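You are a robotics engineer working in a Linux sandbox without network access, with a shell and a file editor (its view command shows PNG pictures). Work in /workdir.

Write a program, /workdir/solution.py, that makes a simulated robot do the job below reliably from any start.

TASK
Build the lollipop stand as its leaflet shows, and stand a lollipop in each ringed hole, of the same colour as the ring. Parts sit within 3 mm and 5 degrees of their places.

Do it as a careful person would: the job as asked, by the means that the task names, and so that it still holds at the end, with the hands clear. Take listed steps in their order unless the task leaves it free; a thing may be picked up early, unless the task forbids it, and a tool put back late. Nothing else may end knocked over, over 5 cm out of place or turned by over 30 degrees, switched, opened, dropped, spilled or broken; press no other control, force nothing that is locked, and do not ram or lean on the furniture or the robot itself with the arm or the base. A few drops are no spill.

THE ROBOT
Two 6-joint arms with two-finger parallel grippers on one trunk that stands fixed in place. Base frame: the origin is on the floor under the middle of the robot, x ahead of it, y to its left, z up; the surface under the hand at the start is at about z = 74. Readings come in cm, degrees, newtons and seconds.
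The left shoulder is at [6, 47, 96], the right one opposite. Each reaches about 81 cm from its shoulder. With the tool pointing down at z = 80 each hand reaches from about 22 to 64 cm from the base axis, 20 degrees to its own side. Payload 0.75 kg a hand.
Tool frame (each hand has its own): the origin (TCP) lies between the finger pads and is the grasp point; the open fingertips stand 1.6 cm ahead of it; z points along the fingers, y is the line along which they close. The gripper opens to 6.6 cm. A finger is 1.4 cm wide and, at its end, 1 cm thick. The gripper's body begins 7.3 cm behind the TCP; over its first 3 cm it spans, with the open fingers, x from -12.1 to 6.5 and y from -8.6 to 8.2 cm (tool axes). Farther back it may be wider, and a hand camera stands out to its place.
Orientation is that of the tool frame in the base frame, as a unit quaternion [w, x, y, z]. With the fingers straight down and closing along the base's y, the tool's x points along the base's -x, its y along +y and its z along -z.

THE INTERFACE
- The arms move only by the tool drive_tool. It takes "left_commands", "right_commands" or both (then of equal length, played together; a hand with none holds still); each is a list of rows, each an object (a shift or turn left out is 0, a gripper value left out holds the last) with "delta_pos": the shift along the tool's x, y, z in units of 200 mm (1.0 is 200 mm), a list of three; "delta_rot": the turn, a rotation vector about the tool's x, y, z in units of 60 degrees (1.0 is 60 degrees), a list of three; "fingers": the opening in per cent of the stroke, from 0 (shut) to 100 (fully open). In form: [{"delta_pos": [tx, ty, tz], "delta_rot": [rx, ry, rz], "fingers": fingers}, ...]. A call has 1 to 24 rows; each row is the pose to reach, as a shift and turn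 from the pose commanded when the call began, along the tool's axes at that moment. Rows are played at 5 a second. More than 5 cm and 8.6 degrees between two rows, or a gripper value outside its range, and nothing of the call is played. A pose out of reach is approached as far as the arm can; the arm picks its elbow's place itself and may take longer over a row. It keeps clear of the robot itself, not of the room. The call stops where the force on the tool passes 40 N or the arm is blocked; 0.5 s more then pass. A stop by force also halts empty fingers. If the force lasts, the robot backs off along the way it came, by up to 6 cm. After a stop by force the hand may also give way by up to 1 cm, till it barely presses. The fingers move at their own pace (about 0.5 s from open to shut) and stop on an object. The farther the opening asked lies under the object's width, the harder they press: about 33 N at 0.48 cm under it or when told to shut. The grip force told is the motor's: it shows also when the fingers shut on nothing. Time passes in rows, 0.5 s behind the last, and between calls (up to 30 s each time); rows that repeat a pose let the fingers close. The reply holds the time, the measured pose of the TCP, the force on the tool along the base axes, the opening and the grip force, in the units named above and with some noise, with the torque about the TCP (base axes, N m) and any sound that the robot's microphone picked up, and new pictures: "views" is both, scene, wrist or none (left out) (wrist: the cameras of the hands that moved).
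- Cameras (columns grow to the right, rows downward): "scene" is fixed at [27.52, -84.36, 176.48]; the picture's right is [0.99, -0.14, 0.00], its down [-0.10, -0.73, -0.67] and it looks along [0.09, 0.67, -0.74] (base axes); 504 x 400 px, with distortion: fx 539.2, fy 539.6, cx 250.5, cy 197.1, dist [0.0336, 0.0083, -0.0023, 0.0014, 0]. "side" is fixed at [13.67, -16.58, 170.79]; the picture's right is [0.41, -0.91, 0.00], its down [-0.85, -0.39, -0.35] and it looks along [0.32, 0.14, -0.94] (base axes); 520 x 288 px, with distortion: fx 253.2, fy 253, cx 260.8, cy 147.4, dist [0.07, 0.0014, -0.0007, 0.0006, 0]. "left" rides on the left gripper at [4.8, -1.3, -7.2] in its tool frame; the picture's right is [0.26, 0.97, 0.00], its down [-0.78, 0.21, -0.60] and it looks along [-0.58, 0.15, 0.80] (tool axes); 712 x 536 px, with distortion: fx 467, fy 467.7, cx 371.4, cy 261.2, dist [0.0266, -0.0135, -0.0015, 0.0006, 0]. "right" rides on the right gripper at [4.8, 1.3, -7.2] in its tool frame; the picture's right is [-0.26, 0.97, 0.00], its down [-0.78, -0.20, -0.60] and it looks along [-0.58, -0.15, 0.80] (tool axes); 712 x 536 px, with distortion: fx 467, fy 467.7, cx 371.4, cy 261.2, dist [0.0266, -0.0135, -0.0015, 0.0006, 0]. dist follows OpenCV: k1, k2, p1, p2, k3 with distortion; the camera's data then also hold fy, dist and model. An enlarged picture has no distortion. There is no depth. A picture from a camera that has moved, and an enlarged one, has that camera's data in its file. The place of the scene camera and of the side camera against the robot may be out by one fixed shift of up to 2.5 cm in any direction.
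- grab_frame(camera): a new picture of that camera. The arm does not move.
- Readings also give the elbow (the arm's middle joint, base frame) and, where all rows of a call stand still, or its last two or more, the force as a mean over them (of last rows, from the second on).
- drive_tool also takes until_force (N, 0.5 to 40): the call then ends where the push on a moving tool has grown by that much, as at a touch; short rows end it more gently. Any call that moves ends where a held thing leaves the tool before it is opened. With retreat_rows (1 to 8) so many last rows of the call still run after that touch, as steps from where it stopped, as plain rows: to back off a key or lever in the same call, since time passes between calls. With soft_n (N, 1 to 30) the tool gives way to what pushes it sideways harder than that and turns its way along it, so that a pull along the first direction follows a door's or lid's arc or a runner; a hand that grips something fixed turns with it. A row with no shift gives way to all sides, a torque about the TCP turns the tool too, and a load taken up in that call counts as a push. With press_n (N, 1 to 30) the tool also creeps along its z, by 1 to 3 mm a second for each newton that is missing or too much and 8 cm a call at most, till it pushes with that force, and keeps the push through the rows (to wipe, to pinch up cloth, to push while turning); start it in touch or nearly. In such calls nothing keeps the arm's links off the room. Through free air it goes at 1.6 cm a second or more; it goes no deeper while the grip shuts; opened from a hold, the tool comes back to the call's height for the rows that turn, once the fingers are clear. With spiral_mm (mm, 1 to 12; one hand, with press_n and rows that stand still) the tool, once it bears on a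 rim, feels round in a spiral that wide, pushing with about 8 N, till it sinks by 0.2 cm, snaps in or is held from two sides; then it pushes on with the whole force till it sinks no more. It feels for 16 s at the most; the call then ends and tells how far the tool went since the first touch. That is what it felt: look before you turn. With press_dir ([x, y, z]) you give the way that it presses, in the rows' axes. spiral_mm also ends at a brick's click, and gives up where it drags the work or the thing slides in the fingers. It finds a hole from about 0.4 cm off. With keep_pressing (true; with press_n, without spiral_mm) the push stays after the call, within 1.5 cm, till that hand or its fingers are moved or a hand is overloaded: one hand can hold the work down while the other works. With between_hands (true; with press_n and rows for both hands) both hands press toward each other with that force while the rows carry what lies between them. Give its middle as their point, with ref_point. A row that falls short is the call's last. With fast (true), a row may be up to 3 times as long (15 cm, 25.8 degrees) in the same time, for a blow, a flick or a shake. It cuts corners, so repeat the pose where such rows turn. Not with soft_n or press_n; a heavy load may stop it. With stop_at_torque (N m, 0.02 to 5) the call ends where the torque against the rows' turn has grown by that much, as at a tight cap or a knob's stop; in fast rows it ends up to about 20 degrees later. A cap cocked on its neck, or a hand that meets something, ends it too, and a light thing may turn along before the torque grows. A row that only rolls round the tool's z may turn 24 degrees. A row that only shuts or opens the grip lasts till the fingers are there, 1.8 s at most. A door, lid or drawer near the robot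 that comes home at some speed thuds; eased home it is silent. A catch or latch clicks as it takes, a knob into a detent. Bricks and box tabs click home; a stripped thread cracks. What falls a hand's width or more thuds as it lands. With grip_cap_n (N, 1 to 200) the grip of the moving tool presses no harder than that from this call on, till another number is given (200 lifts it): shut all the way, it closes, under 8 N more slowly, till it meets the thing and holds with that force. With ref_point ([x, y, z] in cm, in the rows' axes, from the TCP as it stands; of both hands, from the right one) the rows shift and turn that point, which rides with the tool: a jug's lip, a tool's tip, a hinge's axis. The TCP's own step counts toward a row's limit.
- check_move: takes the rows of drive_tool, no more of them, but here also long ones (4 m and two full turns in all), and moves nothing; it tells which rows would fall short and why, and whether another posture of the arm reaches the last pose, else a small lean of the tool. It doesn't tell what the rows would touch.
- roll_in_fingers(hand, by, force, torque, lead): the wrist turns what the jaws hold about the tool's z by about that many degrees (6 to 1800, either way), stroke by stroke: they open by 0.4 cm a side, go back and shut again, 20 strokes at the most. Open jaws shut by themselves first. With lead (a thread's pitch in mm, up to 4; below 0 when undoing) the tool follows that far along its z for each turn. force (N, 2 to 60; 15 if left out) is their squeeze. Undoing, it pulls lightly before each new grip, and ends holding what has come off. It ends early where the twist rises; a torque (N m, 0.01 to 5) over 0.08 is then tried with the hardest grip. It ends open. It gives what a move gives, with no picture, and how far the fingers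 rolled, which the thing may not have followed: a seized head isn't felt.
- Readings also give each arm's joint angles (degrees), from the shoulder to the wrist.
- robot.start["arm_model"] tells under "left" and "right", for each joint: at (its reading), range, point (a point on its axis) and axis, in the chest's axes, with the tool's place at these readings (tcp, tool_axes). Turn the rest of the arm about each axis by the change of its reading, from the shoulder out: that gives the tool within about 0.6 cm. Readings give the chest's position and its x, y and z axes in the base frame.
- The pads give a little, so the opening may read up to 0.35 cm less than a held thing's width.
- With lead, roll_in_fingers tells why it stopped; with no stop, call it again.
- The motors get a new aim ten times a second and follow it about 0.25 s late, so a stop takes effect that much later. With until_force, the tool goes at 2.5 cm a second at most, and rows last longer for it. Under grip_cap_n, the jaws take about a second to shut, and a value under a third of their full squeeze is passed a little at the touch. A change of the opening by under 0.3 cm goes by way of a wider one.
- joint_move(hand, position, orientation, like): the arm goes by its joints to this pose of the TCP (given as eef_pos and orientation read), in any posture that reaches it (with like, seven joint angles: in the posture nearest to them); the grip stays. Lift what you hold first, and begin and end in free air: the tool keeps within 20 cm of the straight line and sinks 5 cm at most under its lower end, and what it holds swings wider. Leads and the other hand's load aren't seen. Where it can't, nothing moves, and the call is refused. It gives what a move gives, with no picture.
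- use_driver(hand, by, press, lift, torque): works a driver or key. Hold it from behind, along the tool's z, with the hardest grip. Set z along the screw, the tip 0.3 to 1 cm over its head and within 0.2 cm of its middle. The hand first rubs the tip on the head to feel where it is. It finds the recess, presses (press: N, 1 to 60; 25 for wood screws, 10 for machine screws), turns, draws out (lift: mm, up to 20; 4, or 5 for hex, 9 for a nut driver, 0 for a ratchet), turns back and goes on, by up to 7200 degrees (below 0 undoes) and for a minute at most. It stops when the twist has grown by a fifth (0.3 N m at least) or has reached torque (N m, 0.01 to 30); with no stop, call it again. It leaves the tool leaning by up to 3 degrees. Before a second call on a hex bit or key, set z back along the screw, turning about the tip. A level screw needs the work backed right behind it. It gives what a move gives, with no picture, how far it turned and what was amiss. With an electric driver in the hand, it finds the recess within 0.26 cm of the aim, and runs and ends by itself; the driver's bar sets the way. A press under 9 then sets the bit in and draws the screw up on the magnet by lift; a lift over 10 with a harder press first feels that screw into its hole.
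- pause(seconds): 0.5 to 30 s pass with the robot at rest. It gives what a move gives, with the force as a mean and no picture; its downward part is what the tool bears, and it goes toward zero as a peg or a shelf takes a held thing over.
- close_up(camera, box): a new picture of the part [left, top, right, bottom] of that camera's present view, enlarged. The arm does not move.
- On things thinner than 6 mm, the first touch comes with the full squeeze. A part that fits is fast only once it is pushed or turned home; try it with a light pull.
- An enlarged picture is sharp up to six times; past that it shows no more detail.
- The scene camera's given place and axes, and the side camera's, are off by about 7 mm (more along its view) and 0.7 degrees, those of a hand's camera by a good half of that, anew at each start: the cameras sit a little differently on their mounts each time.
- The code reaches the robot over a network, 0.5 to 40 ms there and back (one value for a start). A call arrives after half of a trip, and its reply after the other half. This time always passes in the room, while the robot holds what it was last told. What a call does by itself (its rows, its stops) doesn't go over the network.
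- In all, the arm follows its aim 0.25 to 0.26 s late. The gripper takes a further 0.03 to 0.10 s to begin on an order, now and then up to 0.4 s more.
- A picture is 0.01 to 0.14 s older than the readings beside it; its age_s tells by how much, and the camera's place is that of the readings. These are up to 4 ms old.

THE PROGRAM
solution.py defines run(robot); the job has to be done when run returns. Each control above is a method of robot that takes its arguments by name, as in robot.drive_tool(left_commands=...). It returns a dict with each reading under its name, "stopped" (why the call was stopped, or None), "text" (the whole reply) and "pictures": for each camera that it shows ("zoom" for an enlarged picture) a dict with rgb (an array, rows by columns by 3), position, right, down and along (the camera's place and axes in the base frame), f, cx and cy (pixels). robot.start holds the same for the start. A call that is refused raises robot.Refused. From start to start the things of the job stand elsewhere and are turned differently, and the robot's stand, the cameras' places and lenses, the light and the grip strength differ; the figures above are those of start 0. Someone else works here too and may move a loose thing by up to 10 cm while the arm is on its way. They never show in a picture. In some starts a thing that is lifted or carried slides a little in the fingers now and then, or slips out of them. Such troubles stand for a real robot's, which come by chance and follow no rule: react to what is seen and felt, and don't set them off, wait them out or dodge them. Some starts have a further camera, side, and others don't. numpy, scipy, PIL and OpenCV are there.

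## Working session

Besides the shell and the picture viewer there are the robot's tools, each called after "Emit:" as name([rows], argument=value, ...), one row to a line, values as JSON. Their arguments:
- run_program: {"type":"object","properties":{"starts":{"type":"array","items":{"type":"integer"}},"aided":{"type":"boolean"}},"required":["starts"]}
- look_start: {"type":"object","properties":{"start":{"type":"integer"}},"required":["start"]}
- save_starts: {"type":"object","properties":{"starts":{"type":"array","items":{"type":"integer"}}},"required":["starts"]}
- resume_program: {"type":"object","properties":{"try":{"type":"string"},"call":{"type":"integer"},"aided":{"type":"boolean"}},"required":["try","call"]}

Start 0 reads:
clock: 0.0
left_eef_pos: [36.63, 20.1, 104.46]
left_orientation: [-0.008, 0.002, 1.0, 0.007]
left_wrist_force: [0.7, 0.4, -0.8]
left_torque: [-0.02, -0.03, -0.02]
left_finger_gap: 6.6
left_grasp_force: 0.0
left_joint angles: [41.3, 10.2, 0.0, 79.8, 0.0, 91.2, 41.0]
left_elbow: [14.25, 39.51, 124.22]
right_eef_pos: [27.28, -9.5, 107.68]
right_orientation: [-0.005, -0.002, 1.0, -0.01]
right_wrist_force: [0.9, 0.4, 0.1]
right_torque: [-0.03, -0.02, 0.06]
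right_finger_gap: 6.58
right_grasp_force: 0.0
right_joint angles: [60.4, 15.8, 0.0, 65.8, 0.0, 99.7, 60.1]
right_elbow: [12.6, -34.96, 123.06]
chest position: [-0.0, 0.01, 95.99]
chest axes: [[1.0, 0.0, 0.0], [0.0, 1.0, 0.0], [0.0, 0.0, 1.0]]
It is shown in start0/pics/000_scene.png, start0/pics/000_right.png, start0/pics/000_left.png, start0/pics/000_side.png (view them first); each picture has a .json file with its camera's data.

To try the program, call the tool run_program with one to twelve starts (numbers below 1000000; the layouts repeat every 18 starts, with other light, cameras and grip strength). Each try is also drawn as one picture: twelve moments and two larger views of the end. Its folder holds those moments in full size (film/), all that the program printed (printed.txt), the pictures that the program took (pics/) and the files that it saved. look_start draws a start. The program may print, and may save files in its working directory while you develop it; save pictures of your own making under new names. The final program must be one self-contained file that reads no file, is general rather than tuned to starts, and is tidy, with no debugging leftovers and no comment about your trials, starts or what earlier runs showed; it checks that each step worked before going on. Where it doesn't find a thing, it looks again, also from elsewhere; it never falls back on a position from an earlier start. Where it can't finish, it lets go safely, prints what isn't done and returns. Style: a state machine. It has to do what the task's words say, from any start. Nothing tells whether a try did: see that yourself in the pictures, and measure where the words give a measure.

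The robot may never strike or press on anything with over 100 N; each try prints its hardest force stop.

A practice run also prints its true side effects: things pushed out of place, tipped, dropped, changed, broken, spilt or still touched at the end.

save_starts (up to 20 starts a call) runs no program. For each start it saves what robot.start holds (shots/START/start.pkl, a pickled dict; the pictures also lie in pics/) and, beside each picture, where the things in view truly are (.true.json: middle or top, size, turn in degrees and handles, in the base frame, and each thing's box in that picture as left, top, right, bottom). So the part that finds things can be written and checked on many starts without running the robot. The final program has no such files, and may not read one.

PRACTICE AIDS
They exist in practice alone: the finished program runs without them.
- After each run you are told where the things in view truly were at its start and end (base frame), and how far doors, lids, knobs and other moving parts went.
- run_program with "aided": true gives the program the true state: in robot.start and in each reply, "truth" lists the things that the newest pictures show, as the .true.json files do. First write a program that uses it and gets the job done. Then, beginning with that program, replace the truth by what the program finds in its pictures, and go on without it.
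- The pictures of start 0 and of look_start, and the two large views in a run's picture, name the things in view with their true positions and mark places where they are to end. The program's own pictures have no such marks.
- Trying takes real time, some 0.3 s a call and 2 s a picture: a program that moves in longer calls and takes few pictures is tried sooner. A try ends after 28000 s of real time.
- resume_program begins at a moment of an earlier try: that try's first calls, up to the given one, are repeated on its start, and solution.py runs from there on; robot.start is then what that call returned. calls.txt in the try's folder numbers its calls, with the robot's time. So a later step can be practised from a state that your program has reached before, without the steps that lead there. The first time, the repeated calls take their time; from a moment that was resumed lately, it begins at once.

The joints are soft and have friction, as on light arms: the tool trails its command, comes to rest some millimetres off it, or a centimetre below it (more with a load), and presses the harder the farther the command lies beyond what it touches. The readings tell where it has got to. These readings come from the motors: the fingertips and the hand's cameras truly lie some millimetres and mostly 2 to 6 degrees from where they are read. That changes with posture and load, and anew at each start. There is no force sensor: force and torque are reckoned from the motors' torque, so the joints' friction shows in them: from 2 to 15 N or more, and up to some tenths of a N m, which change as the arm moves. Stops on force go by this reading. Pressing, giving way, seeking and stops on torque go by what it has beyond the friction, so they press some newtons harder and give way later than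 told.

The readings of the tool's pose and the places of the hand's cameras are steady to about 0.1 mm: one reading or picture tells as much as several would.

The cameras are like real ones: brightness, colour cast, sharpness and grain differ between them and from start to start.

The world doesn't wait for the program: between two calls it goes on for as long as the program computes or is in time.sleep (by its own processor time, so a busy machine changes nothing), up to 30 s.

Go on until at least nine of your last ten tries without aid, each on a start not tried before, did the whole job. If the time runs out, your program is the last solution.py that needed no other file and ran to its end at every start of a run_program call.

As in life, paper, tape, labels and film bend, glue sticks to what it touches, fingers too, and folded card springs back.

```bash
cd /workdir; ls -laR . | head -60; for f in start0/pics/*.json; do echo $f; cat $f; echo; done; nproc; free -g; python3 -c "import cv2, scipy, numpy, sys; print(cv2.__version__, scipy.__version__, numpy.__version__, sys.version)"
```

```text
.:
total 16
drwxr-xr-x  4 agent agent 4096 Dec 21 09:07 .
drwxr-xr-x 22 root  root  4096 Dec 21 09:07 ..
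drwxr-xr-x  2 agent agent 4096 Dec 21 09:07 pics
drwxr-xr-x  3 agent agent 4096 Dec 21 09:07 start0

./pics:
total 8
drwxr-xr-x 2 agent agent 4096 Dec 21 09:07 .
drwxr-xr-x 4 agent agent 4096 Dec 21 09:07 ..

./start0:
total 12
drwxr-xr-x 3 agent agent 4096 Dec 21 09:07 .
drwxr-xr-x 4 agent agent 4096 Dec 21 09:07 ..
drwxr-xr-x 2 agent agent 4096 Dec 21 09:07 pics

./start0/pics:
total 1440
drwxr-xr-x 2 agent agent   4096 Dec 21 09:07 .
drwxr-xr-x 3 agent agent   4096 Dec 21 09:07 ..
-rw-r--r-- 1 agent agent    273 Jan  1  1970 000_left.json
-rw-r--r-- 1 agent agent 474029 Jan  1  1970 000_left.png
-rw-r--r-- 1 agent agent    274 Jan  1  1970 000_right.json
-rw-r--r-- 1 agent agent 456683 Jan  1  1970 000_right.png
-rw-r--r-- 1 agent agent    275 Jan  1  1970 000_scene.json
-rw-r--r-- 1 agent agent 282173 Jan  1  1970 000_scene.png
-rw-r--r-- 1 agent agent    273 Jan  1  1970 000_side.json
-rw-r--r-- 1 agent agent 230213 Jan  1  1970 000_side.png
start0/pics/000_left.json
{"position": [31.89, 18.73, 111.78], "right": [-0.2534, 0.9673, 0.0175], "down": [0.786, 0.1953, 0.5866], "along": [0.564, 0.1624, -0.8096], "f": 467.0, "cx": 371.4, "cy": 261.2, "fy": 467.7, "dist": [0.0266, -0.0135, -0.0015, 0.0006, 0], "model": "radial", "age_s": 0.013}
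start0/pics/000_right.json
{"position": [22.46, -8.27, 114.9], "right": [0.2502, 0.968, -0.0207], "down": [0.783, -0.1898, 0.5925], "along": [0.5695, -0.1645, -0.8053], "f": 467.0, "cx": 371.4, "cy": 261.2, "fy": 467.7, "dist": [0.0266, -0.0135, -0.0015, 0.0006, 0], "model": "radial", "age_s": 0.022}
start0/pics/000_scene.json
{"position": [27.52, -84.36, 176.48], "right": [0.9905, -0.1376, 0.0], "down": [-0.1018, -0.7328, -0.6728], "along": [0.0926, 0.6664, -0.7398], "f": 539.2, "cx": 250.5, "cy": 197.1, "fy": 539.6, "dist": [0.0336, 0.0083, -0.0023, 0.0014, 0], "model": "radial", "age_s": 0.066}
start0/pics/000_side.json
{"position": [13.67, -16.58, 170.79], "right": [0.4127, -0.9109, 0.0], "down": [-0.8546, -0.3872, -0.3461], "along": [0.3152, 0.1428, -0.9382], "f": 253.2, "cx": 260.8, "cy": 147.4, "fy": 253.0, "dist": [0.07, 0.0014, -0.0007, 0.0006, 0], "model": "radial", "age_s": 0.081}
2
               total        used        free      shared  buff/cache   available
Mem:               3           0           3           0           0           3
Swap:              0           0           0
4.12.0 1.16.1 2.3.5 3.13.15 (main, Aug  5 2026, 12:25:43) [GCC 15.3.0]
```

View /workdir/start0/pics/000_scene.png

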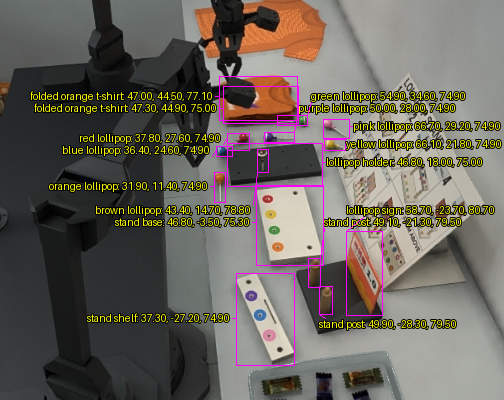

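View /workdir/start0/pics/000_right.png

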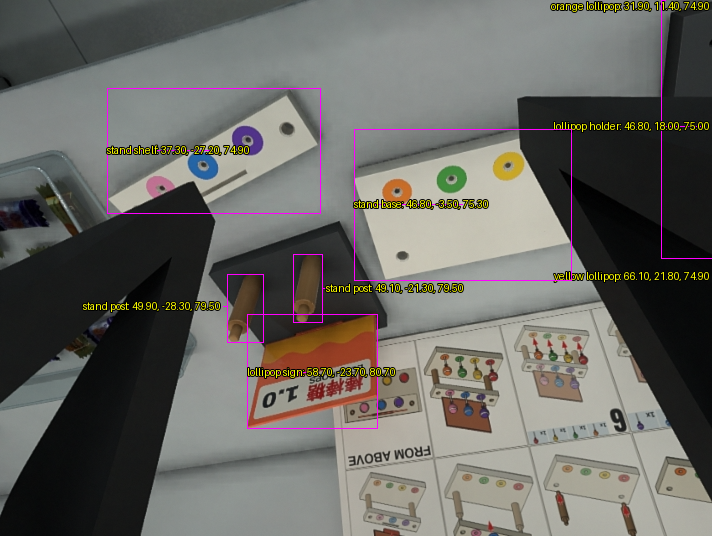

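View /workdir/start0/pics/000_left.png

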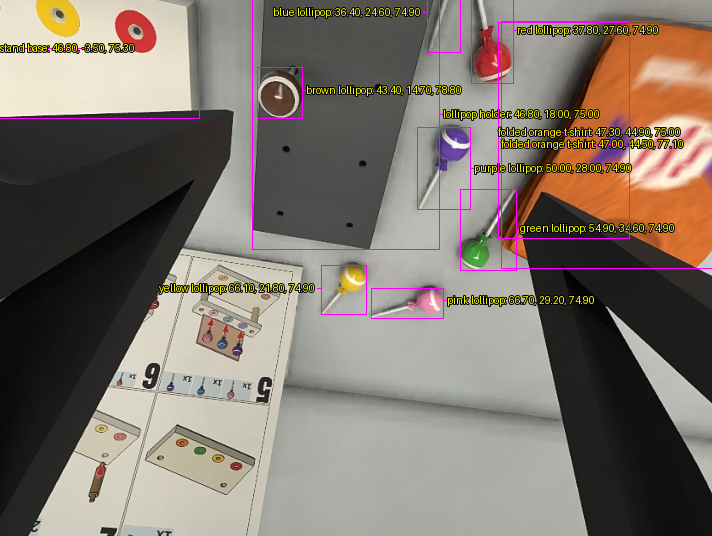

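View /workdir/start0/pics/000_side.png

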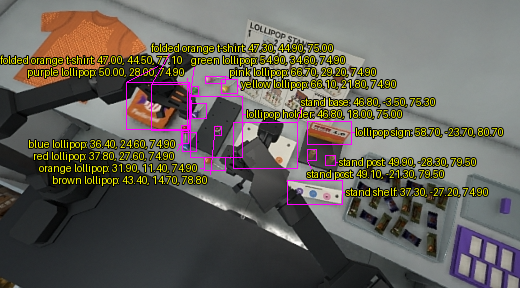

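Emit:
save_starts(starts=[0,1,2,3,4,5,6,7,8,9,10,11,12,13,14,15,16,17])

```text
shots/0: start.pkl, pics/000_scene.true.json, pics/000_right.true.json, pics/000_left.true.json, pics/000_side.true.json
shots/1: start.pkl, pics/000_scene.true.json, pics/000_right.true.json, pics/000_left.true.json, pics/000_side.true.json
shots/2: start.pkl, pics/000_scene.true.json, pics/000_right.true.json, pics/000_left.true.json, pics/000_side.true.json
shots/3: start.pkl, pics/000_scene.true.json, pics/000_right.true.json, pics/000_left.true.json, pics/000_side.true.json
shots/4: start.pkl, pics/000_scene.true.json, pics/000_right.true.json, pics/000_left.true.json, pics/000_side.true.json
shots/5: start.pkl, pics/000_scene.true.json, pics/000_right.true.json, pics/000_left.true.json, pics/000_side.true.json
shots/6: start.pkl, pics/000_scene.true.json, pics/000_right.true.json, pics/000_left.true.json, pics/000_side.true.json
shots/7: start.pkl, pics/000_scene.true.json, pics/000_right.true.json, pics/000_left.true.json, pics/000_side.true.json
shots/8: start.pkl, pics/000_scene.true.json, pics/000_right.true.json, pics/000_left.true.json, pics/000_side.true.json
shots/9: start.pkl, pics/000_scene.true.json, pics/000_right.true.json, pics/000_left.true.json, pics/000_side.true.json
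shots/10: start.pkl, pics/000_scene.true.json, pics/000_right.true.json, pics/000_left.true.json, pics/000_side.true.json
shots/11: start.pkl, pics/000_scene.true.json, pics/000_right.true.json, pics/000_left.true.json, pics/000_side.true.json
shots/12: start.pkl, pics/000_scene.true.json, pics/000_right.true.json, pics/000_left.true.json, pics/000_side.true.json
shots/13: start.pkl, pics/000_scene.true.json, pics/000_right.true.json, pics/000_left.true.json, pics/000_side.true.json
shots/14: start.pkl, pics/000_scene.true.json, pics/000_right.true.json, pics/000_left.true.json, pics/000_side.true.json
shots/15: start.pkl, pics/000_scene.true.json, pics/000_right.true.json, pics/000_left.true.json, pics/000_side.true.json
shots/16: start.pkl, pics/000_scene.true.json, pics/000_right.true.json, pics/000_left.true.json, pics/000_side.true.json
shots/17: start.pkl, pics/000_scene.true.json, pics/000_right.true.json, pics/000_left.true.json, pics/000_side.true.json
```

```bash
cd /workdir; ls shots/0/pics; cat shots/0/pics/000_scene.true.json; echo; python3 -c "
import pickle
d=pickle.load(open('shots/0/start.pkl','rb'))
for k,v in d.items():
    if k=='pictures':
        for c,p in v.items(): print(c,{a:(b if a!='rgb' else b.shape) for a,b in p.items()})
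    else: print(k, v)
"
```

```text
000_left.json
000_left.png
000_left.true.json
000_right.json
000_right.png
000_right.true.json
000_scene.json
000_scene.png
000_scene.true.json
000_side.json
000_side.png
000_side.true.json
{"time_s": 0.0, "things": [{"name": "stand post", "centre": [49.1, -21.3, 79.5], "size": [2.0, 2.0, 10.0], "yaw": -83.0, "tilt": 0, "foot_top_z": [74.5, 84.5], "box": [308, 258, 320, 287]}, {"name": "stand post", "centre": [49.9, -28.3, 79.5], "size": [2.0, 2.0, 10.0], "yaw": -83.0, "tilt": 0, "foot_top_z": [74.5, 84.5], "box": [319, 286, 332, 314]}, {"name": "stand shelf", "centre": [37.3, -27.2, 74.9], "size": [20.4, 4.8, 1.8], "yaw": -76.0, "tilt": 0, "foot_top_z": [74.0, 75.8], "box": [236, 273, 294, 365]}, {"name": "lollipop sign", "centre": [58.7, -23.7, 80.7], "size": [14.0, 0.3, 12.3], "yaw": -83.0, "tilt": 2, "foot_top_z": [74.6, 86.9], "box": [346, 231, 382, 315]}, {"name": "purple lollipop", "centre": [50.0, 28.0, 74.9], "size": [2.7, 2.6, 8.8], "yaw": -96.0, "tilt": 81, "foot_top_z": [72.9, 76.8], "box": [264, 132, 294, 142]}, {"name": "blue lollipop", "centre": [36.4, 24.6, 74.9], "size": [2.7, 2.6, 8.8], "yaw": -91.0, "tilt": 81, "foot_top_z": [72.9, 76.8], "box": [216, 146, 232, 156]}, {"name": "pink lollipop", "centre": [66.7, 29.2, 74.9], "size": [2.7, 2.6, 8.8], "yaw": -139.0, "tilt": 81, "foot_top_z": [72.9, 76.8], "box": [323, 119, 349, 138]}, {"name": "red lollipop", "centre": [37.8, 27.6, 74.9], "size": [2.7, 2.6, 8.8], "yaw": 121.0, "tilt": 81, "foot_top_z": [72.9, 76.8], "box": [227, 133, 249, 150]}, {"name": "yellow lollipop", "centre": [66.1, 21.8, 74.9], "size": [2.7, 2.6, 8.8], "yaw": -108.0, "tilt": 81, "foot_top_z": [72.9, 76.8], "box": [324, 139, 345, 150]}, {"name": "green lollipop", "centre": [54.9, 34.6, 74.9], "size":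 [2.7, 2.6, 8.8], "yaw": -76.0, "tilt": 81, "foot_top_z": [72.5, 77.2], "box": [277, 115, 307, 125]}, {"name": "orange lollipop", "centre": [31.9, 11.4, 74.9], "size": [2.7, 2.6, 8.8], "yaw": 176.0, "tilt": 81, "foot_top_z": [72.9, 76.8], "box": [214, 172, 225, 202]}, {"name": "brown lollipop", "centre": [43.4, 14.7, 78.8], "size": [2.7, 2.6, 8.8], "yaw": -129.0, "tilt": 2, "foot_top_z": [74.3, 83.3], "box": [257, 149, 268, 172]}, {"name": "lollipop holder", "centre": [46.8, 18.0, 75.0], "size": [11.2, 24.0, 2.0], "yaw": -90.0, "tilt": 0, "foot_top_z": [74.0, 76.0], "box": [227, 143, 322, 186]}, {"name": "stand base", "centre": [46.8, -3.5, 75.3], "size": [22.0, 12.0, 2.6], "yaw": -90.0, "tilt": 0, "foot_top_z": [74.0, 76.6], "box": [256, 185, 323, 265]}, {"name": "folded orange t-shirt", "centre": [47.0, 44.5, 77.1], "size": [18.9, 22.9, 2.1], "yaw": -89.0, "tilt": 0, "foot_top_z": [75.8, 78.3], "box": [219, 76, 297, 120]}, {"name": "folded orange t-shirt", "centre": [47.3, 44.9, 75.0], "size": [18.9, 22.9, 2.1], "yaw": -91.0, "tilt": 0, "foot_top_z": [73.8, 76.2], "box": [223, 86, 298, 123]}]}
stopped None
text clock: 0.0
left_eef_pos: [36.63, 20.1, 104.46]
left_orientation: [-0.008, 0.002, 1.0, 0.007]
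left_wrist_force: [0.7, 0.4, -0.8]
left_torque: [-0.02, -0.03, -0.02]
left_finger_gap: 6.6
left_grasp_force: 0.0
left_joint angles: [41.3, 10.2, 0.0, 79.8, 0.0, 91.2, 41.0]
left_elbow: [14.25, 39.51, 124.22]
right_eef_pos: [27.28, -9.5, 107.68]
right_orientation: [-0.005, -0.002, 1.0, -0.01]
right_wrist_force: [0.9, 0.4, 0.1]
right_torque: [-0.03, -0.02, 0.06]
right_finger_gap: 6.58
right_grasp_force: 0.0
right_joint angles: [60.4, 15.8, 0.0, 65.8, 0.0, 99.7, 60.1]
right_elbow: [12.6, -34.96, 123.06]
chest position: [-0.0, 0.01, 95.99]
chest axes: [[1.0, 0.0, 0.0], [0.0, 1.0, 0.0], [0.0, 0.0, 1.0]]
clock 0.0
left_eef_pos [36.63, 20.1, 104.46]
left_orientation [-0.008, 0.002, 1.0, 0.007]
left_wrist_force [0.7, 0.4, -0.8]
left_torque [-0.02, -0.03, -0.02]
left_finger_gap 6.6
left_grasp_force 0.0
left_joint angles [41.3, 10.2, 0.0, 79.8, 0.0, 91.2, 41.0]
left_elbow [14.25, 39.51, 124.22]
right_eef_pos [27.28, -9.5, 107.68]
right_orientation [-0.005, -0.002, 1.0, -0.01]
right_wrist_force [0.9, 0.4, 0.1]
right_torque [-0.03, -0.02, 0.06]
right_finger_gap 6.58
right_grasp_force 0.0
right_joint angles [60.4, 15.8, 0.0, 65.8, 0.0, 99.7, 60.1]
right_elbow [12.6, -34.96, 123.06]
chest position [-0.0, 0.01, 95.99]
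chest axes [[1.0, 0.0, 0.0], [0.0, 1.0, 0.0], [0.0, 0.0, 1.0]]
scene {'position': array([ 27.52, -84.36, 176.48]), 'right': array([ 0.9905, -0.1376,  0.    ]), 'down': array([-0.1018, -0.7328, -0.6728]), 'along': array([ 0.0926,  0.6664, -0.7398]), 'f': 539.2, 'cx': 250.5, 'cy': 197.1, 'fy': 539.6, 'dist': array([ 0.0336,  0.0083, -0.0023,  0.0014,  0.    ]), 'model': 'radial', 'age_s': 0.066, 'rgb': (400, 504, 3)}
right {'position': array([ 22.46,  -8.27, 114.9 ]), 'right': array([ 0.2502,  0.968 , -0.0207]), 'down': array([ 0.783 , -0.1898,  0.5925]), 'along': array([ 0.5695, -0.1645, -0.8053]), 'f': 467.0, 'cx': 371.4, 'cy': 261.2, 'fy': 467.7, 'dist': array([ 0.0266, -0.0135, -0.0015,  0.0006,  0.    ]), 'model': 'radial', 'age_s': 0.022, 'rgb': (536, 712, 3)}
left {'position': array([ 31.89,  18.73, 111.78]), 'right': array([-0.2534,  0.9673,  0.0175]), 'down': array([0.786 , 0.1953, 0.5866]), 'along': array([ 0.564 ,  0.1624, -0.8096]), 'f': 467.0, 'cx': 371.4, 'cy': 261.2, 'fy': 467.7, 'dist': array([ 0.0266, -0.0135, -0.0015,  0.0006,  0.    ]), 'model': 'radial', 'age_s': 0.013, 'rgb': (536, 712, 3)}
side {'position': array([ 13.67, -16.58, 170.79]), 'right': array([ 0.4127, -0.9109,  0.    ]), 'down': array([-0.8546, -0.3872, -0.3461]), 'along': array([ 0.3152,  0.1428, -0.9382]), 'f': 253.2, 'cx': 260.8, 'cy': 147.4, 'fy': 253.0, 'dist': array([ 0.07  ,  0.0014, -0.0007,  0.0006,  0.    ]), 'model': 'radial', 'age_s': 0.081, 'rgb': (288, 520, 3)}
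arm_model {'left': {'at': [41.28, 10.25, 0.0, 79.82, 0.03, 91.16, 41.01], 'range': [[-175.0, 175.0], [-104.0, 70.0], [0.0, 0.0], [2.0, 178.0], [-175.0, 175.0], [-105.0, 126.0], [-175.0, 175.0]], 'point': [[6.0, 47.0, -4.81], [6.0, 47.0, 0.0], [6.0, 47.0, 0.0], [14.42, 39.61, 28.46], [29.45, 26.42, 28.44], [36.96, 19.82, 28.43], [36.79, 19.97, 17.96]], 'axis': [[0.0, 0.0, -1.0], [0.6597, 0.7516, 0.0], [0.0, 0.0, 0.0], [0.6597, 0.7516, 0.0], [-0.7516, 0.6597, 0.0011], [0.6597, 0.7516, -0.0005], [0.0164, -0.0137, 0.9998]], 'slides': [False, False, False, False, False, False, False], 'tcp': [36.64, 20.1, 8.46], 'tool_axes': [[-0.9999, 0.0038, 0.0157], [0.004, 0.9999, 0.0137], [-0.0156, 0.0137, -0.9998]]}, 'right': {'at': [60.44, 15.76, 0.0, 65.83, -0.01, 99.66, 60.14], 'range': [[-175.0, 175.0], [-104.0, 70.0], [0.0, 0.0], [2.0, 178.0], [-175.0, 175.0], [-105.0, 126.0], [-175.0, 175.0]], 'point': [[6.0, -47.0, -4.8], [6.0, -47.0, 0.0], [6.0, -47.0, 0.0], [12.85, -34.93, 27.26], [22.61, -17.72, 30.18], [27.49, -9.12, 31.65], [27.38, -9.31, 21.18]], 'axis': [[0.0, 0.0, 1.0], [-0.8698, 0.4934, 0.0], [0.0, 0.0, 0.0], [-0.8698, 0.4934, 0.0], [0.488, 0.8605, 0.1464], [-0.8698, 0.4934, -0.0003], [-0.0105, -0.019, -0.9998]], 'slides': [False, False, False, False, False, False, False], 'tcp': [27.29, -9.49, 11.68], 'tool_axes': [[-0.9999, -0.0043, 0.0098], [-0.0045, 0.9998, -0.019], [-0.0097, -0.019, -0.9998]]}}
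```

```bash
cd /workdir; mkdir -p v; python3 -c "
import pickle, numpy as np, cv2
ims=[]
for s in range(18):
    d=pickle.load(open(f'shots/{s}/start.pkl','rb'))
    print(s, list(d['pictures']), d['left_eef_pos'], d['right_eef_pos'], d['pictures']['scene']['position'], d['pictures']['scene']['rgb'].shape, d['pictures']['scene']['f'])
    im=d['pictures']['scene']['rgb'][:,:,::-1].copy()
    cv2.putText(im,str(s),(5,20),0,0.7,(0,255,255),2)
    ims.append(cv2.resize(im,(504,400)))
for k in range(2):
    g=np.vstack([np.hstack(ims[k*9+i*3:k*9+i*3+3]) for i in range(3)])
    cv2.imwrite(f'v/scenes{k}.png',g)
"
```

```text
0 ['scene', 'right', 'left', 'side'] [36.63, 20.1, 104.46] [27.28, -9.5, 107.68] [ 27.52 -84.36 176.48] (400, 504, 3) 539.2
1 ['scene', 'right', 'left', 'side'] [31.91, 15.31, 103.68] [32.86, -12.9, 101.95] [ 70.93 -67.66 179.31] (400, 504, 3) 539.2
2 ['scene', 'right', 'left', 'side'] [35.73, 21.65, 102.22] [27.6, -8.52, 106.71] [ 17.47 -71.99 145.44] (400, 504, 3) 539.2
3 ['scene', 'right', 'left', 'side'] [38.28, 16.46, 95.57] [32.13, -14.74, 102.2] [-17.03  45.93 136.12] (400, 504, 3) 539.2
4 ['scene', 'right', 'left', 'side'] [35.15, 22.78, 106.78] [34.27, -8.07, 100.52] [ 66.32  47.66 150.8 ] (400, 504, 3) 387.9
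5 ['scene', 'right', 'left', 'side'] [41.72, 34.34, 100.14] [28.64, -2.71, 103.6] [ 15.67 -66.01 134.19] (400, 504, 3) 539.2
6 ['scene', 'right', 'left', 'side'] [44.61, 37.36, 101.41] [34.96, -3.25, 95.43] [ 62.71 -40.64 158.93] (400, 504, 3) 438.9
7 ['scene', 'right', 'left', 'side'] [34.69, 23.27, 102.68] [34.84, -5.02, 101.86] [ 61.49 -66.42 138.83] (400, 504, 3) 484.7
8 ['scene', 'right', 'left', 'side'] [32.98, 12.81, 104.4] [37.39, -18.6, 102.08] [  8.18 -70.05 187.  ] (400, 504, 3) 539.2
9 ['scene', 'right', 'left', 'side'] [37.02, 26.71, 99.09] [34.22, -8.32, 101.9] [ 64.64  56.15 151.36] (400, 504, 3) 380.9
10 ['scene', 'right', 'left', 'side'] [27.3, 9.65, 107.12] [32.35, -14.16, 104.42] [ 22.51 -66.7  140.07] (400, 504, 3) 539.2
11 ['scene', 'right', 'left', 'side'] [36.92, 19.61, 103.11] [32.97, -12.67, 101.56] [-25.66 -66.62 221.72] (400, 504, 3) 539.2
12 ['scene', 'right', 'left', 'side'] [36.85, 27.29, 103.84] [34.97, -2.68, 95.37] [ 24.76 -69.07 136.58] (400, 504, 3) 539.2
13 ['scene', 'right', 'left', 'side'] [36.62, 20.15, 100.5] [32.63, -13.56, 105.82] [ 18.28 -77.78 133.21] (400, 504, 3) 509.1
14 ['scene', 'right', 'left', 'side'] [31.86, 15.37, 105.83] [36.89, -19.63, 100.77] [ 44.28  49.79 157.53] (400, 504, 3) 459.3
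15 ['scene', 'right', 'left', 'side'] [30.94, 17.21, 106.79] [33.48, -11.17, 103.42] [  9.02 -74.86 133.67] (400, 504, 3) 499.0
16 ['scene', 'right', 'left', 'side'] [42.18, 24.67, 98.95] [33.02, -12.39, 99.21] [ 70.51 -49.97 156.24] (400, 504, 3) 418.8
17 ['scene', 'right', 'left', 'side'] [26.01, 12.82, 107.72] [32.29, -14.43, 105.38] [ 53.48  53.42 156.33] (400, 504, 3) 396.0
```

View /workdir/v/scenes0.png

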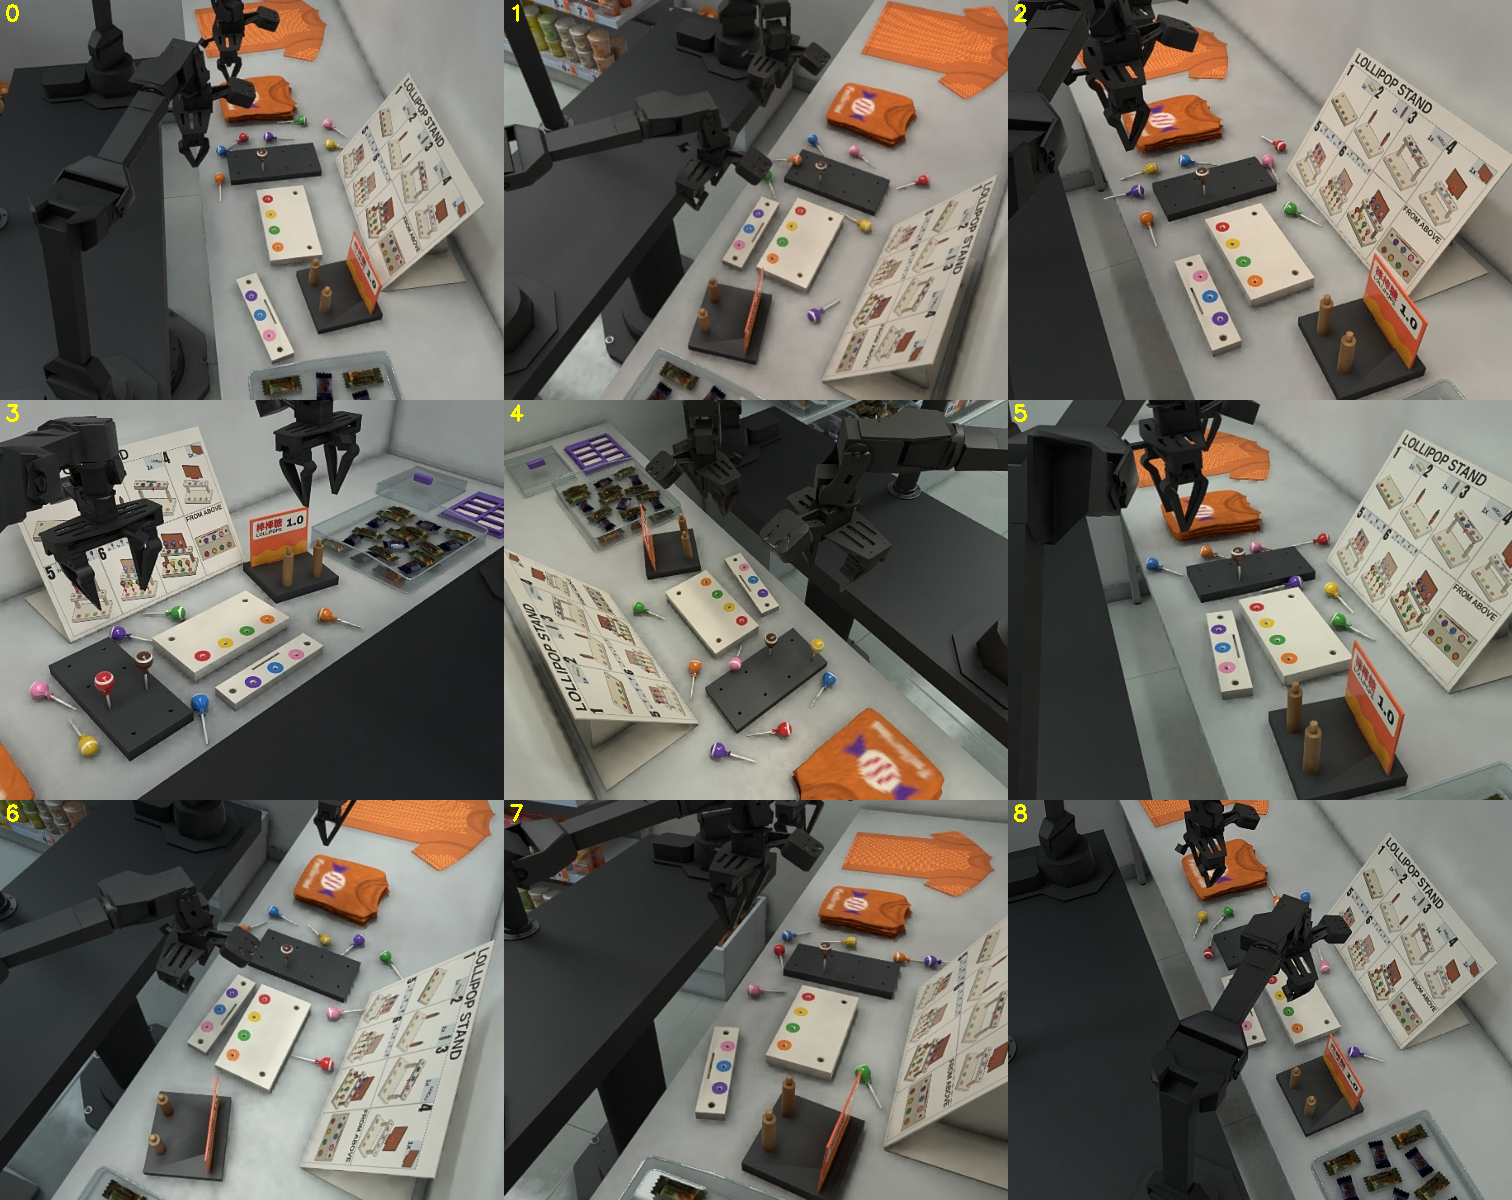

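View /workdir/v/scenes1.png

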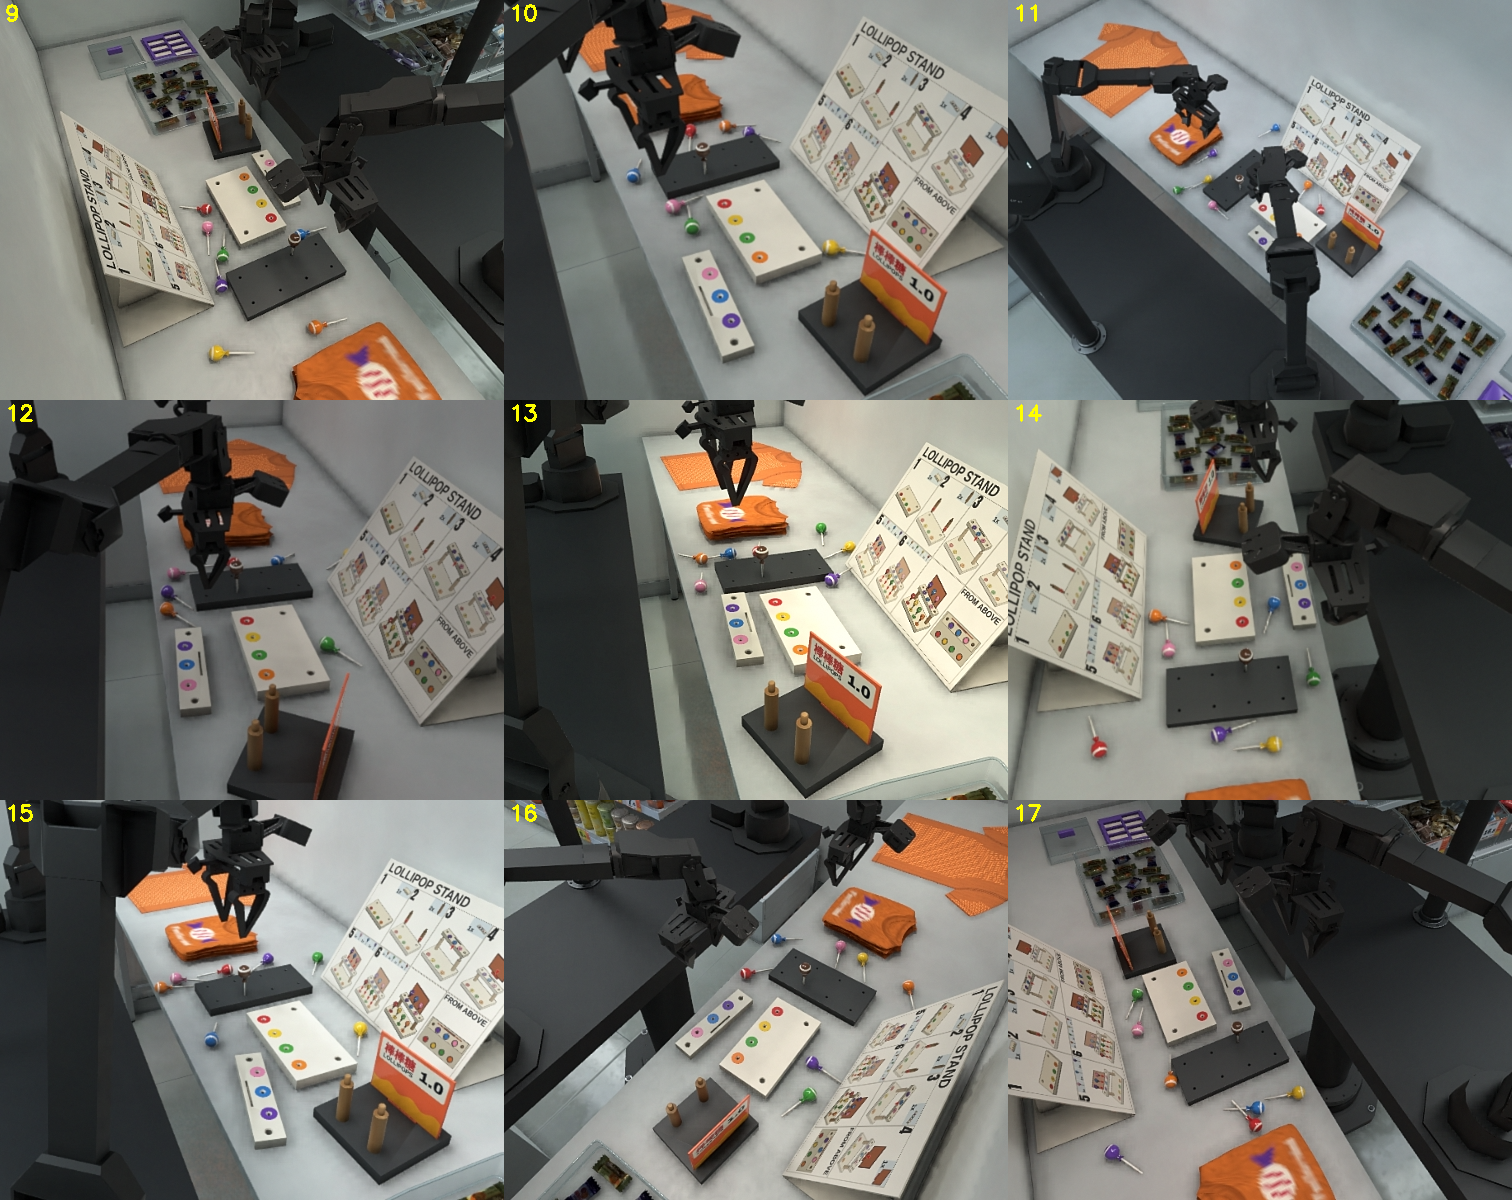

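```bash
cd /workdir; python3 -c "
import json,glob
for s in range(18):
    T={}
    for f in glob.glob(f'shots/{s}/pics/*.true.json'):
        for t in json.load(open(f))['things']:
            T[(t['name'],tuple(t['centre']))]=t
    print('---',s)
    print('; '.join(f\"{t['name'].replace(' lollipop','').replace('stand ','').replace('lollipop ','')} {t['centre'][0]},{t['centre'][1]},{t['centre'][2]} y{t['yaw']:.0f} t{t['tilt']}\" for k,t in sorted(T.items()) if 'shirt' not in t['name']))
"
```

```text
--- 0
blue 36.4,24.6,74.9 y-91 t81; brown 43.4,14.7,78.8 y-129 t2; green 54.9,34.6,74.9 y-76 t81; holder 46.8,18.0,75.0 y-90 t0; sign 58.7,-23.7,80.7 y-83 t2; orange 31.9,11.4,74.9 y176 t81; pink 66.7,29.2,74.9 y-139 t81; purple 50.0,28.0,74.9 y-96 t81; red 37.8,27.6,74.9 y121 t81; base 46.8,-3.5,75.3 y-90 t0; post 49.1,-21.3,79.5 y-83 t0; post 49.9,-28.3,79.5 y-83 t0; shelf 37.3,-27.2,74.9 y-76 t0; yellow 66.1,21.8,74.9 y-108 t81
--- 1
blue 38.0,32.1,74.9 y-123 t81; brown 43.4,19.7,78.8 y-129 t2; green 32.4,14.5,74.9 y-135 t81; green toffee 38.5,-37.5,75.2 y-89 t0; holder 46.8,23.0,75.0 y-90 t0; sign 46.5,-21.7,80.7 y-76 t2; orange 32.8,22.9,76.0 y-88 t65; parts holder 41.9,-22.8,75.0 y-76 t0; pink 49.8,33.7,74.9 y-108 t81; purple 57.9,-11.2,74.9 y-27 t81; red 64.0,30.8,74.9 y-22 t81; base 46.8,1.5,75.3 y-90 t0; post 36.7,-20.5,79.5 y-76 t0; post 38.4,-27.3,79.5 y-76 t0; shelf 35.2,-0.7,74.9 y-89 t0; yellow 55.3,13.6,74.9 y75 t81
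--- 2
blue 46.6,23.1,74.9 y-115 t81; brown 43.4,9.7,78.8 y-129 t2; green 59.5,-2.8,74.9 y-148 t81; holder 46.8,13.0,75.0 y-90 t0; sign 57.6,-33.8,80.7 y-94 t2; orange 30.8,5.9,74.9 y178 t81; pink 60.7,13.5,74.9 y175 t81; purple 28.7,18.9,74.7 y70 t77; red 65.6,23.5,74.9 y12 t81; base 46.8,-8.5,75.3 y-90 t0; post 48.1,-36.5,79.5 y-94 t0; post 48.7,-29.6,79.5 y-94 t0; shelf 34.3,-15.3,74.9 y89 t0; yellow 33.5,24.5,74.9 y87 t81
--- 3
blue 28.5,11.7,74.9 y60 t81; brown 38.4,14.7,78.8 y-129 t2; green 54.3,0.6,74.9 y-53 t81; holder 41.8,18.0,75.0 y-90 t0; sign 52.5,-28.5,80.7 y-105 t2; orange 30.3,-22.4,74.9 y117 t81; parts holder 47.9,-27.3,75.0 y-105 t0; pink 47.4,25.9,74.9 y111 t81; purple 51.9,8.7,74.9 y-78 t81; red 38.4,21.3,78.8 y-176 t3; base 41.8,-3.5,75.3 y-90 t0; post 42.7,-29.5,79.5 y-105 t0; post 44.5,-22.7,79.5 y-105 t0; shelf 29.3,-3.5,74.9 y-90 t0; yellow 37.9,26.6,74.9 y-95 t81
--- 4
blue 34.9,27.2,74.9 y-75 t81; brown 38.4,14.7,78.8 y-129 t2; green 53.4,-12.6,74.9 y30 t81; holder 41.8,18.0,75.0 y-90 t0; sign 43.5,-28.8,80.7 y-114 t2; orange 54.5,8.9,74.9 y-40 t81; parts holder 39.2,-26.8,75.0 y-114 t0; pink 44.2,10.7,76.0 y150 t65; purple 56.8,26.5,74.9 y39 t81; red 48.9,27.3,74.9 y-122 t81; base 41.8,-3.5,75.3 y-90 t0; post 33.6,-28.2,79.5 y-114 t0; post 36.5,-21.8,79.5 y-114 t0; shelf 28.8,-5.0,74.9 y-99 t0; yellow 32.0,21.4,78.8 y-99 t4
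--- 5
blue 30.7,31.0,74.9 y-133 t81; brown 43.4,19.7,78.8 y-129 t2; green 57.4,-0.8,74.9 y-146 t81; holder 46.8,23.0,75.0 y-90 t0; sign 47.1,-23.5,80.7 y-95 t2; orange 42.8,32.1,74.9 y-126 t81; pink 53.9,31.0,74.9 y-106 t81; purple 50.8,16.2,74.9 y81 t81; red 63.8,30.7,74.9 y79 t81; base 46.8,1.5,75.3 y-90 t0; post 37.6,-26.1,79.5 y-95 t0; post 38.3,-19.1,79.5 y-95 t0; shelf 35.0,1.1,74.9 y-99 t0; yellow 59.6,8.3,74.9 y-172 t81
--- 6
blue 36.2,34.6,74.9 y-96 t81; brown 43.4,19.7,78.8 y-129 t2; green 65.7,31.7,74.9 y-125 t81; holder 46.8,23.0,75.0 y-90 t0; sign 47.4,-21.6,80.7 y-68 t2; orange 30.6,28.1,74.9 y-32 t81; pink 60.1,14.7,75.3 y-57 t89; purple 55.0,32.7,74.9 y165 t81; red 57.9,0.8,74.9 y97 t81; base 46.8,1.5,75.3 y-90 t0; post 37.5,-21.8,79.5 y-68 t0; post 40.1,-28.3,79.5 y-68 t0; shelf 36.1,2.7,74.9 y-94 t0; yellow 46.3,33.2,74.9 y58 t81
--- 7
blue 32.8,33.9,74.9 y-38 t81; brown 43.4,19.7,78.8 y-129 t2; green 59.5,-8.5,74.9 y-142 t81; holder 46.8,23.0,75.0 y-90 t0; sign 57.3,-24.0,80.7 y-95 t2; orange 60.8,32.5,74.9 y-70 t81; parts holder 52.6,-23.6,75.0 y-95 t0; pink 33.8,9.8,74.9 y-63 t81; purple 67.4,34.2,74.9 y94 t81; red 32.6,22.4,74.9 y-152 t81; base 46.8,1.5,75.3 y-90 t0; post 47.8,-26.7,79.5 y-95 t0; post 48.4,-19.7,79.5 y-95 t0; shelf 33.9,-14.3,74.9 y107 t0; yellow 43.3,34.2,74.9 y94 t81
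--- 8
blue 62.8,19.3,74.9 y166 t81; brown 43.4,9.7,78.8 y-129 t2; green 39.2,23.8,74.9 y121 t81; green toffee 38.5,-47.5,75.2 y-89 t0; holder 46.8,13.0,75.0 y-90 t0; sign 45.7,-31.9,80.7 y-89 t2; orange 56.0,26.2,74.9 y-5 t81; parts holder 41.0,-32.0,75.0 y-89 t0; pink 58.3,1.0,74.9 y-14 t81; purple 55.1,-27.9,74.9 y-127 t81; red 33.0,16.2,74.9 y-28 t81; base 46.8,-8.5,75.3 y-90 t0; post 36.4,-28.6,79.5 y-89 t0; post 36.6,-35.6,79.5 y-89 t0; shelf 33.6,-5.4,74.9 y-93 t0; yellow 32.7,24.1,74.9 y141 t81
--- 9
blue 30.9,15.8,74.9 y88 t81; brown 38.4,19.7,78.8 y-129 t2; green 51.2,10.2,74.9 y154 t81; holder 41.8,23.0,75.0 y-90 t0; sign 38.6,-24.9,80.7 y-99 t2; orange 39.5,36.4,74.9 y-91 t81; parts holder 33.9,-24.1,75.0 y-99 t0; pink 53.6,6.5,74.9 y-20 t81; purple 55.2,16.6,74.9 y169 t81; red 53.2,-3.2,74.9 y-130 t81; base 41.8,1.5,75.3 y-90 t0; post 28.9,-26.9,79.5 y-99 t0; post 30.0,-20.0,79.5 y-99 t0; shelf 30.4,-3.3,74.9 y-93 t0; yellow 59.4,33.1,74.9 y67 t81
--- 10
blue 36.9,23.6,74.9 y-27 t81; brown 48.4,14.7,78.8 y-129 t2; green 41.6,4.8,74.9 y-13 t81; green toffee 43.5,-42.5,75.2 y-89 t0; holder 51.8,18.0,75.0 y-90 t0; sign 61.4,-28.8,80.7 y-83 t2; orange 62.1,29.9,74.9 y-96 t81; parts holder 56.7,-29.4,75.0 y-83 t0; pink 42.5,9.5,74.9 y-72 t81; purple 65.0,23.6,74.9 y-130 t81; red 50.4,29.2,74.9 y158 t81; base 51.8,-3.5,75.3 y-90 t0; post 51.8,-26.5,79.5 y-83 t0; post 52.7,-33.4,79.5 y-83 t0; shelf 38.6,-15.1,74.9 y87 t0; yellow 62.9,-14.5,74.9 y-120 t81
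--- 11
blue 68.9,21.0,74.9 y73 t81; brown 43.4,9.7,78.8 y-129 t2; green 31.7,23.5,74.9 y-110 t81; holder 46.8,13.0,75.0 y-90 t0; sign 57.0,-29.0,80.7 y-92 t2; orange 58.0,-5.2,74.9 y103 t81; pink 33.2,9.0,74.9 y-178 t81; purple 45.2,28.1,74.9 y-78 t81; red 58.2,-12.2,74.9 y-47 t81; base 46.8,-8.5,75.3 y-90 t0; post 47.6,-32.3,79.5 y-92 t0; post 47.8,-25.3,79.5 y-92 t0; shelf 35.4,-14.2,74.9 y-92 t0; yellow 36.5,21.3,74.9 y72 t81
--- 12
blue 57.0,33.0,74.9 y-50 t81; brown 43.4,19.7,78.8 y-129 t2; green 57.7,-1.5,74.9 y-142 t81; holder 46.8,23.0,75.0 y-90 t0; sign 47.0,-24.8,80.7 y-123 t2; orange 31.0,15.4,74.9 y-138 t81; parts holder 43.0,-22.3,75.0 y-123 t0; pink 34.6,31.4,74.9 y-77 t81; purple 31.5,21.5,74.9 y-142 t81; red 42.4,33.1,74.9 y72 t81; base 46.8,1.5,75.3 y-90 t0; post 37.3,-22.8,79.5 y-123 t0; post 41.1,-16.9,79.5 y-123 t0; shelf 31.6,0.0,74.9 y-94 t0; yellow 69.1,29.3,74.9 y118 t81
--- 13
blue 36.5,23.0,74.9 y81 t81; brown 43.4,9.7,78.8 y-129 t2; green 63.5,26.8,74.9 y164 t81; holder 46.8,13.0,75.0 y-90 t0; sign 43.5,-30.7,80.7 y-70 t2; orange 30.6,24.2,74.9 y40 t81; pink 30.9,13.4,74.9 y-12 t81; purple 60.1,7.2,75.3 y-59 t90; red 46.6,24.4,74.9 y-19 t81; base 46.8,-8.5,75.3 y-90 t0; post 33.6,-30.5,79.5 y-70 t0; post 36.0,-37.1,79.5 y-70 t0; shelf 35.3,-4.7,74.9 y-94 t0; yellow 64.4,17.5,74.9 y104 t81
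--- 14
blue 37.1,-3.1,74.9 y-24 t81; brown 43.4,9.7,78.8 y-129 t2; green 30.7,9.8,74.9 y178 t81; green toffee 38.5,-47.5,75.2 y-89 t0; holder 46.8,13.0,75.0 y-90 t0; sign 47.8,-33.3,80.7 y-109 t2; orange 58.4,-4.6,74.9 y71 t81; parts holder 43.4,-31.7,75.0 y-109 t0; pink 58.6,0.1,74.9 y-175 t81; purple 46.8,20.4,74.9 y113 t81; red 71.6,18.6,74.9 y-158 t81; base 46.8,-8.5,75.3 y-90 t0; post 37.9,-33.6,79.5 y-109 t0; post 40.3,-27.0,79.5 y-109 t0; shelf 30.3,-9.5,74.9 y-90 t0; yellow 42.9,24.1,74.9 y-92 t81
--- 15
blue 33.2,0.9,74.9 y-27 t81; brown 43.4,9.7,78.8 y-129 t2; green 65.3,17.8,74.9 y142 t81; holder 46.8,13.0,75.0 y-90 t0; sign 53.5,-31.3,80.7 y-82 t2; orange 30.7,20.6,74.9 y-93 t81; parts holder 48.8,-32.0,75.0 y-82 t0; pink 34.8,22.6,74.9 y-105 t81; purple 52.9,22.9,74.9 y115 t81; red 41.3,23.3,74.9 y76 t81; base 46.8,-8.5,75.3 y-90 t0; post 43.8,-29.1,79.5 y-82 t0; post 44.8,-36.1,79.5 y-82 t0; shelf 34.1,-18.8,74.9 y77 t0; yellow 58.3,-12.0,74.9 y144 t81
--- 16
blue 31.3,21.2,74.9 y-45 t81; brown 43.4,9.7,78.8 y-129 t2; green 58.7,-16.2,74.9 y162 t81; holder 46.8,13.0,75.0 y-90 t0; sign 51.5,-31.7,80.7 y-98 t2; orange 66.0,22.7,74.9 y-142 t81; pink 45.3,24.4,74.9 y-160 t81; purple 59.2,-6.9,75.0 y-90 t83; red 31.4,7.2,74.9 y-33 t81; base 46.8,-8.5,75.3 y-90 t0; post 41.9,-33.9,79.5 y-98 t0; post 42.8,-26.9,79.5 y-98 t0; shelf 32.8,-11.0,74.9 y-96 t0; yellow 52.6,24.2,74.9 y-146 t81
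--- 17
blue 43.1,23.4,74.9 y-116 t81; brown 38.0,8.8,78.8 y-129 t2; green 57.2,-13.0,74.9 y-39 t81; holder 41.4,12.0,75.0 y-90 t0; sign 54.5,-29.6,80.7 y-91 t2; orange 54.3,8.4,74.9 y165 t81; parts holder 49.8,-29.5,75.0 y-91 t0; pink 57.0,-7.3,74.9 y158 t81; purple 68.1,22.9,74.9 y35 t81; red 43.4,24.9,75.2 y-160 t88; base 46.8,-8.5,75.3 y-90 t0; post 45.2,-33.0,79.5 y-91 t0; post 45.3,-26.0,79.5 y-91 t0; shelf 32.3,-9.8,74.9 y-97 t0; yellow 34.1,24.5,74.9 y-107 t81
```

Emit:
look_start(start=3)

```text
clock: 0.0
left_eef_pos: [38.28, 16.46, 95.57]
left_orientation: [-0.009, 0.002, 1.0, 0.007]
left_wrist_force: [0.2, -1.2, 0.3]
left_torque: [0.03, -0.04, 0.01]
left_finger_gap: 6.58
left_grasp_force: 0.0
left_joint angles: [43.4, 19.6, 0.0, 83.3, 0.1, 78.4, 43.1]
left_elbow: [17.3, 36.25, 122.34]
right_eef_pos: [32.13, -14.74, 102.2]
right_orientation: [-0.005, -0.003, 1.0, -0.008]
right_wrist_force: [1.2, -0.3, -1.0]
right_torque: [0.01, -0.04, 0.0]
right_finger_gap: 6.62
right_grasp_force: 0.1
right_joint angles: [51.1, 11.8, 0.0, 82.0, -0.1, 87.4, 50.7]
right_elbow: [13.58, -37.76, 124.17]
chest position: [-0.01, 0.0, 96.01]
chest axes: [[1.0, 0.0004, 0.0], [-0.0004, 1.0, 0.0], [0.0, 0.0, 1.0]]
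pictures: runs/002_start3/pics/000_scene.png, runs/002_start3/pics/000_right.png, runs/002_start3/pics/000_left.png, runs/002_start3/pics/000_side.png
```

View /workdir/runs/002_start3/pics/000_scene.png

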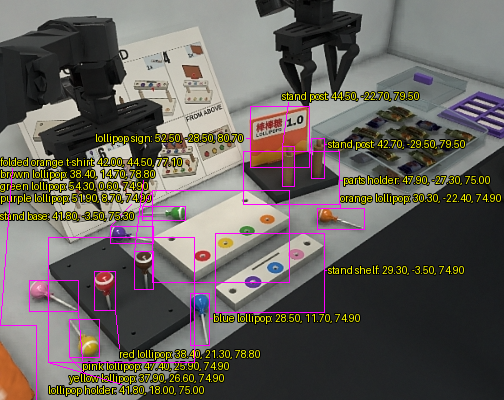

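```bash
cd /workdir; cat > solution.py <<'EOF'
import numpy as np
def run(robot):
    print(robot.start.keys())
    print(robot.start.get('truth'))
    for box in ([0,20,130,130],[110,20,240,130],[0,110,130,240],[110,90,250,220],[0,20,250,240],[230,90,350,210],[140,180,340,320],[20,230,230,370]):
        r = robot.close_up(camera='scene', box=box)
        print(r['text'])
        print({k:(v if k!='rgb' else v.shape) for k,v in r['pictures']['zoom'].items()})
EOF
```

```text
(no output)
```

```bash
cd /workdir; cat > solution.py <<'EOF'
import numpy as np
def run(robot):
    print(robot.start.keys())
    print(robot.start.get('truth'))
    for box in ([275,40,504,300],[310,50,420,170],[390,90,504,230],[275,120,385,250],[340,170,450,295],[280,240,430,400],[160,195,310,360],[110,130,290,250]):
        r = robot.close_up(camera='scene', box=box)
        print(r['text'])
        print({k:(v if k!='rgb' else v.shape) for k,v in r['pictures']['zoom'].items()})
EOF
```

```text
(no output)
```

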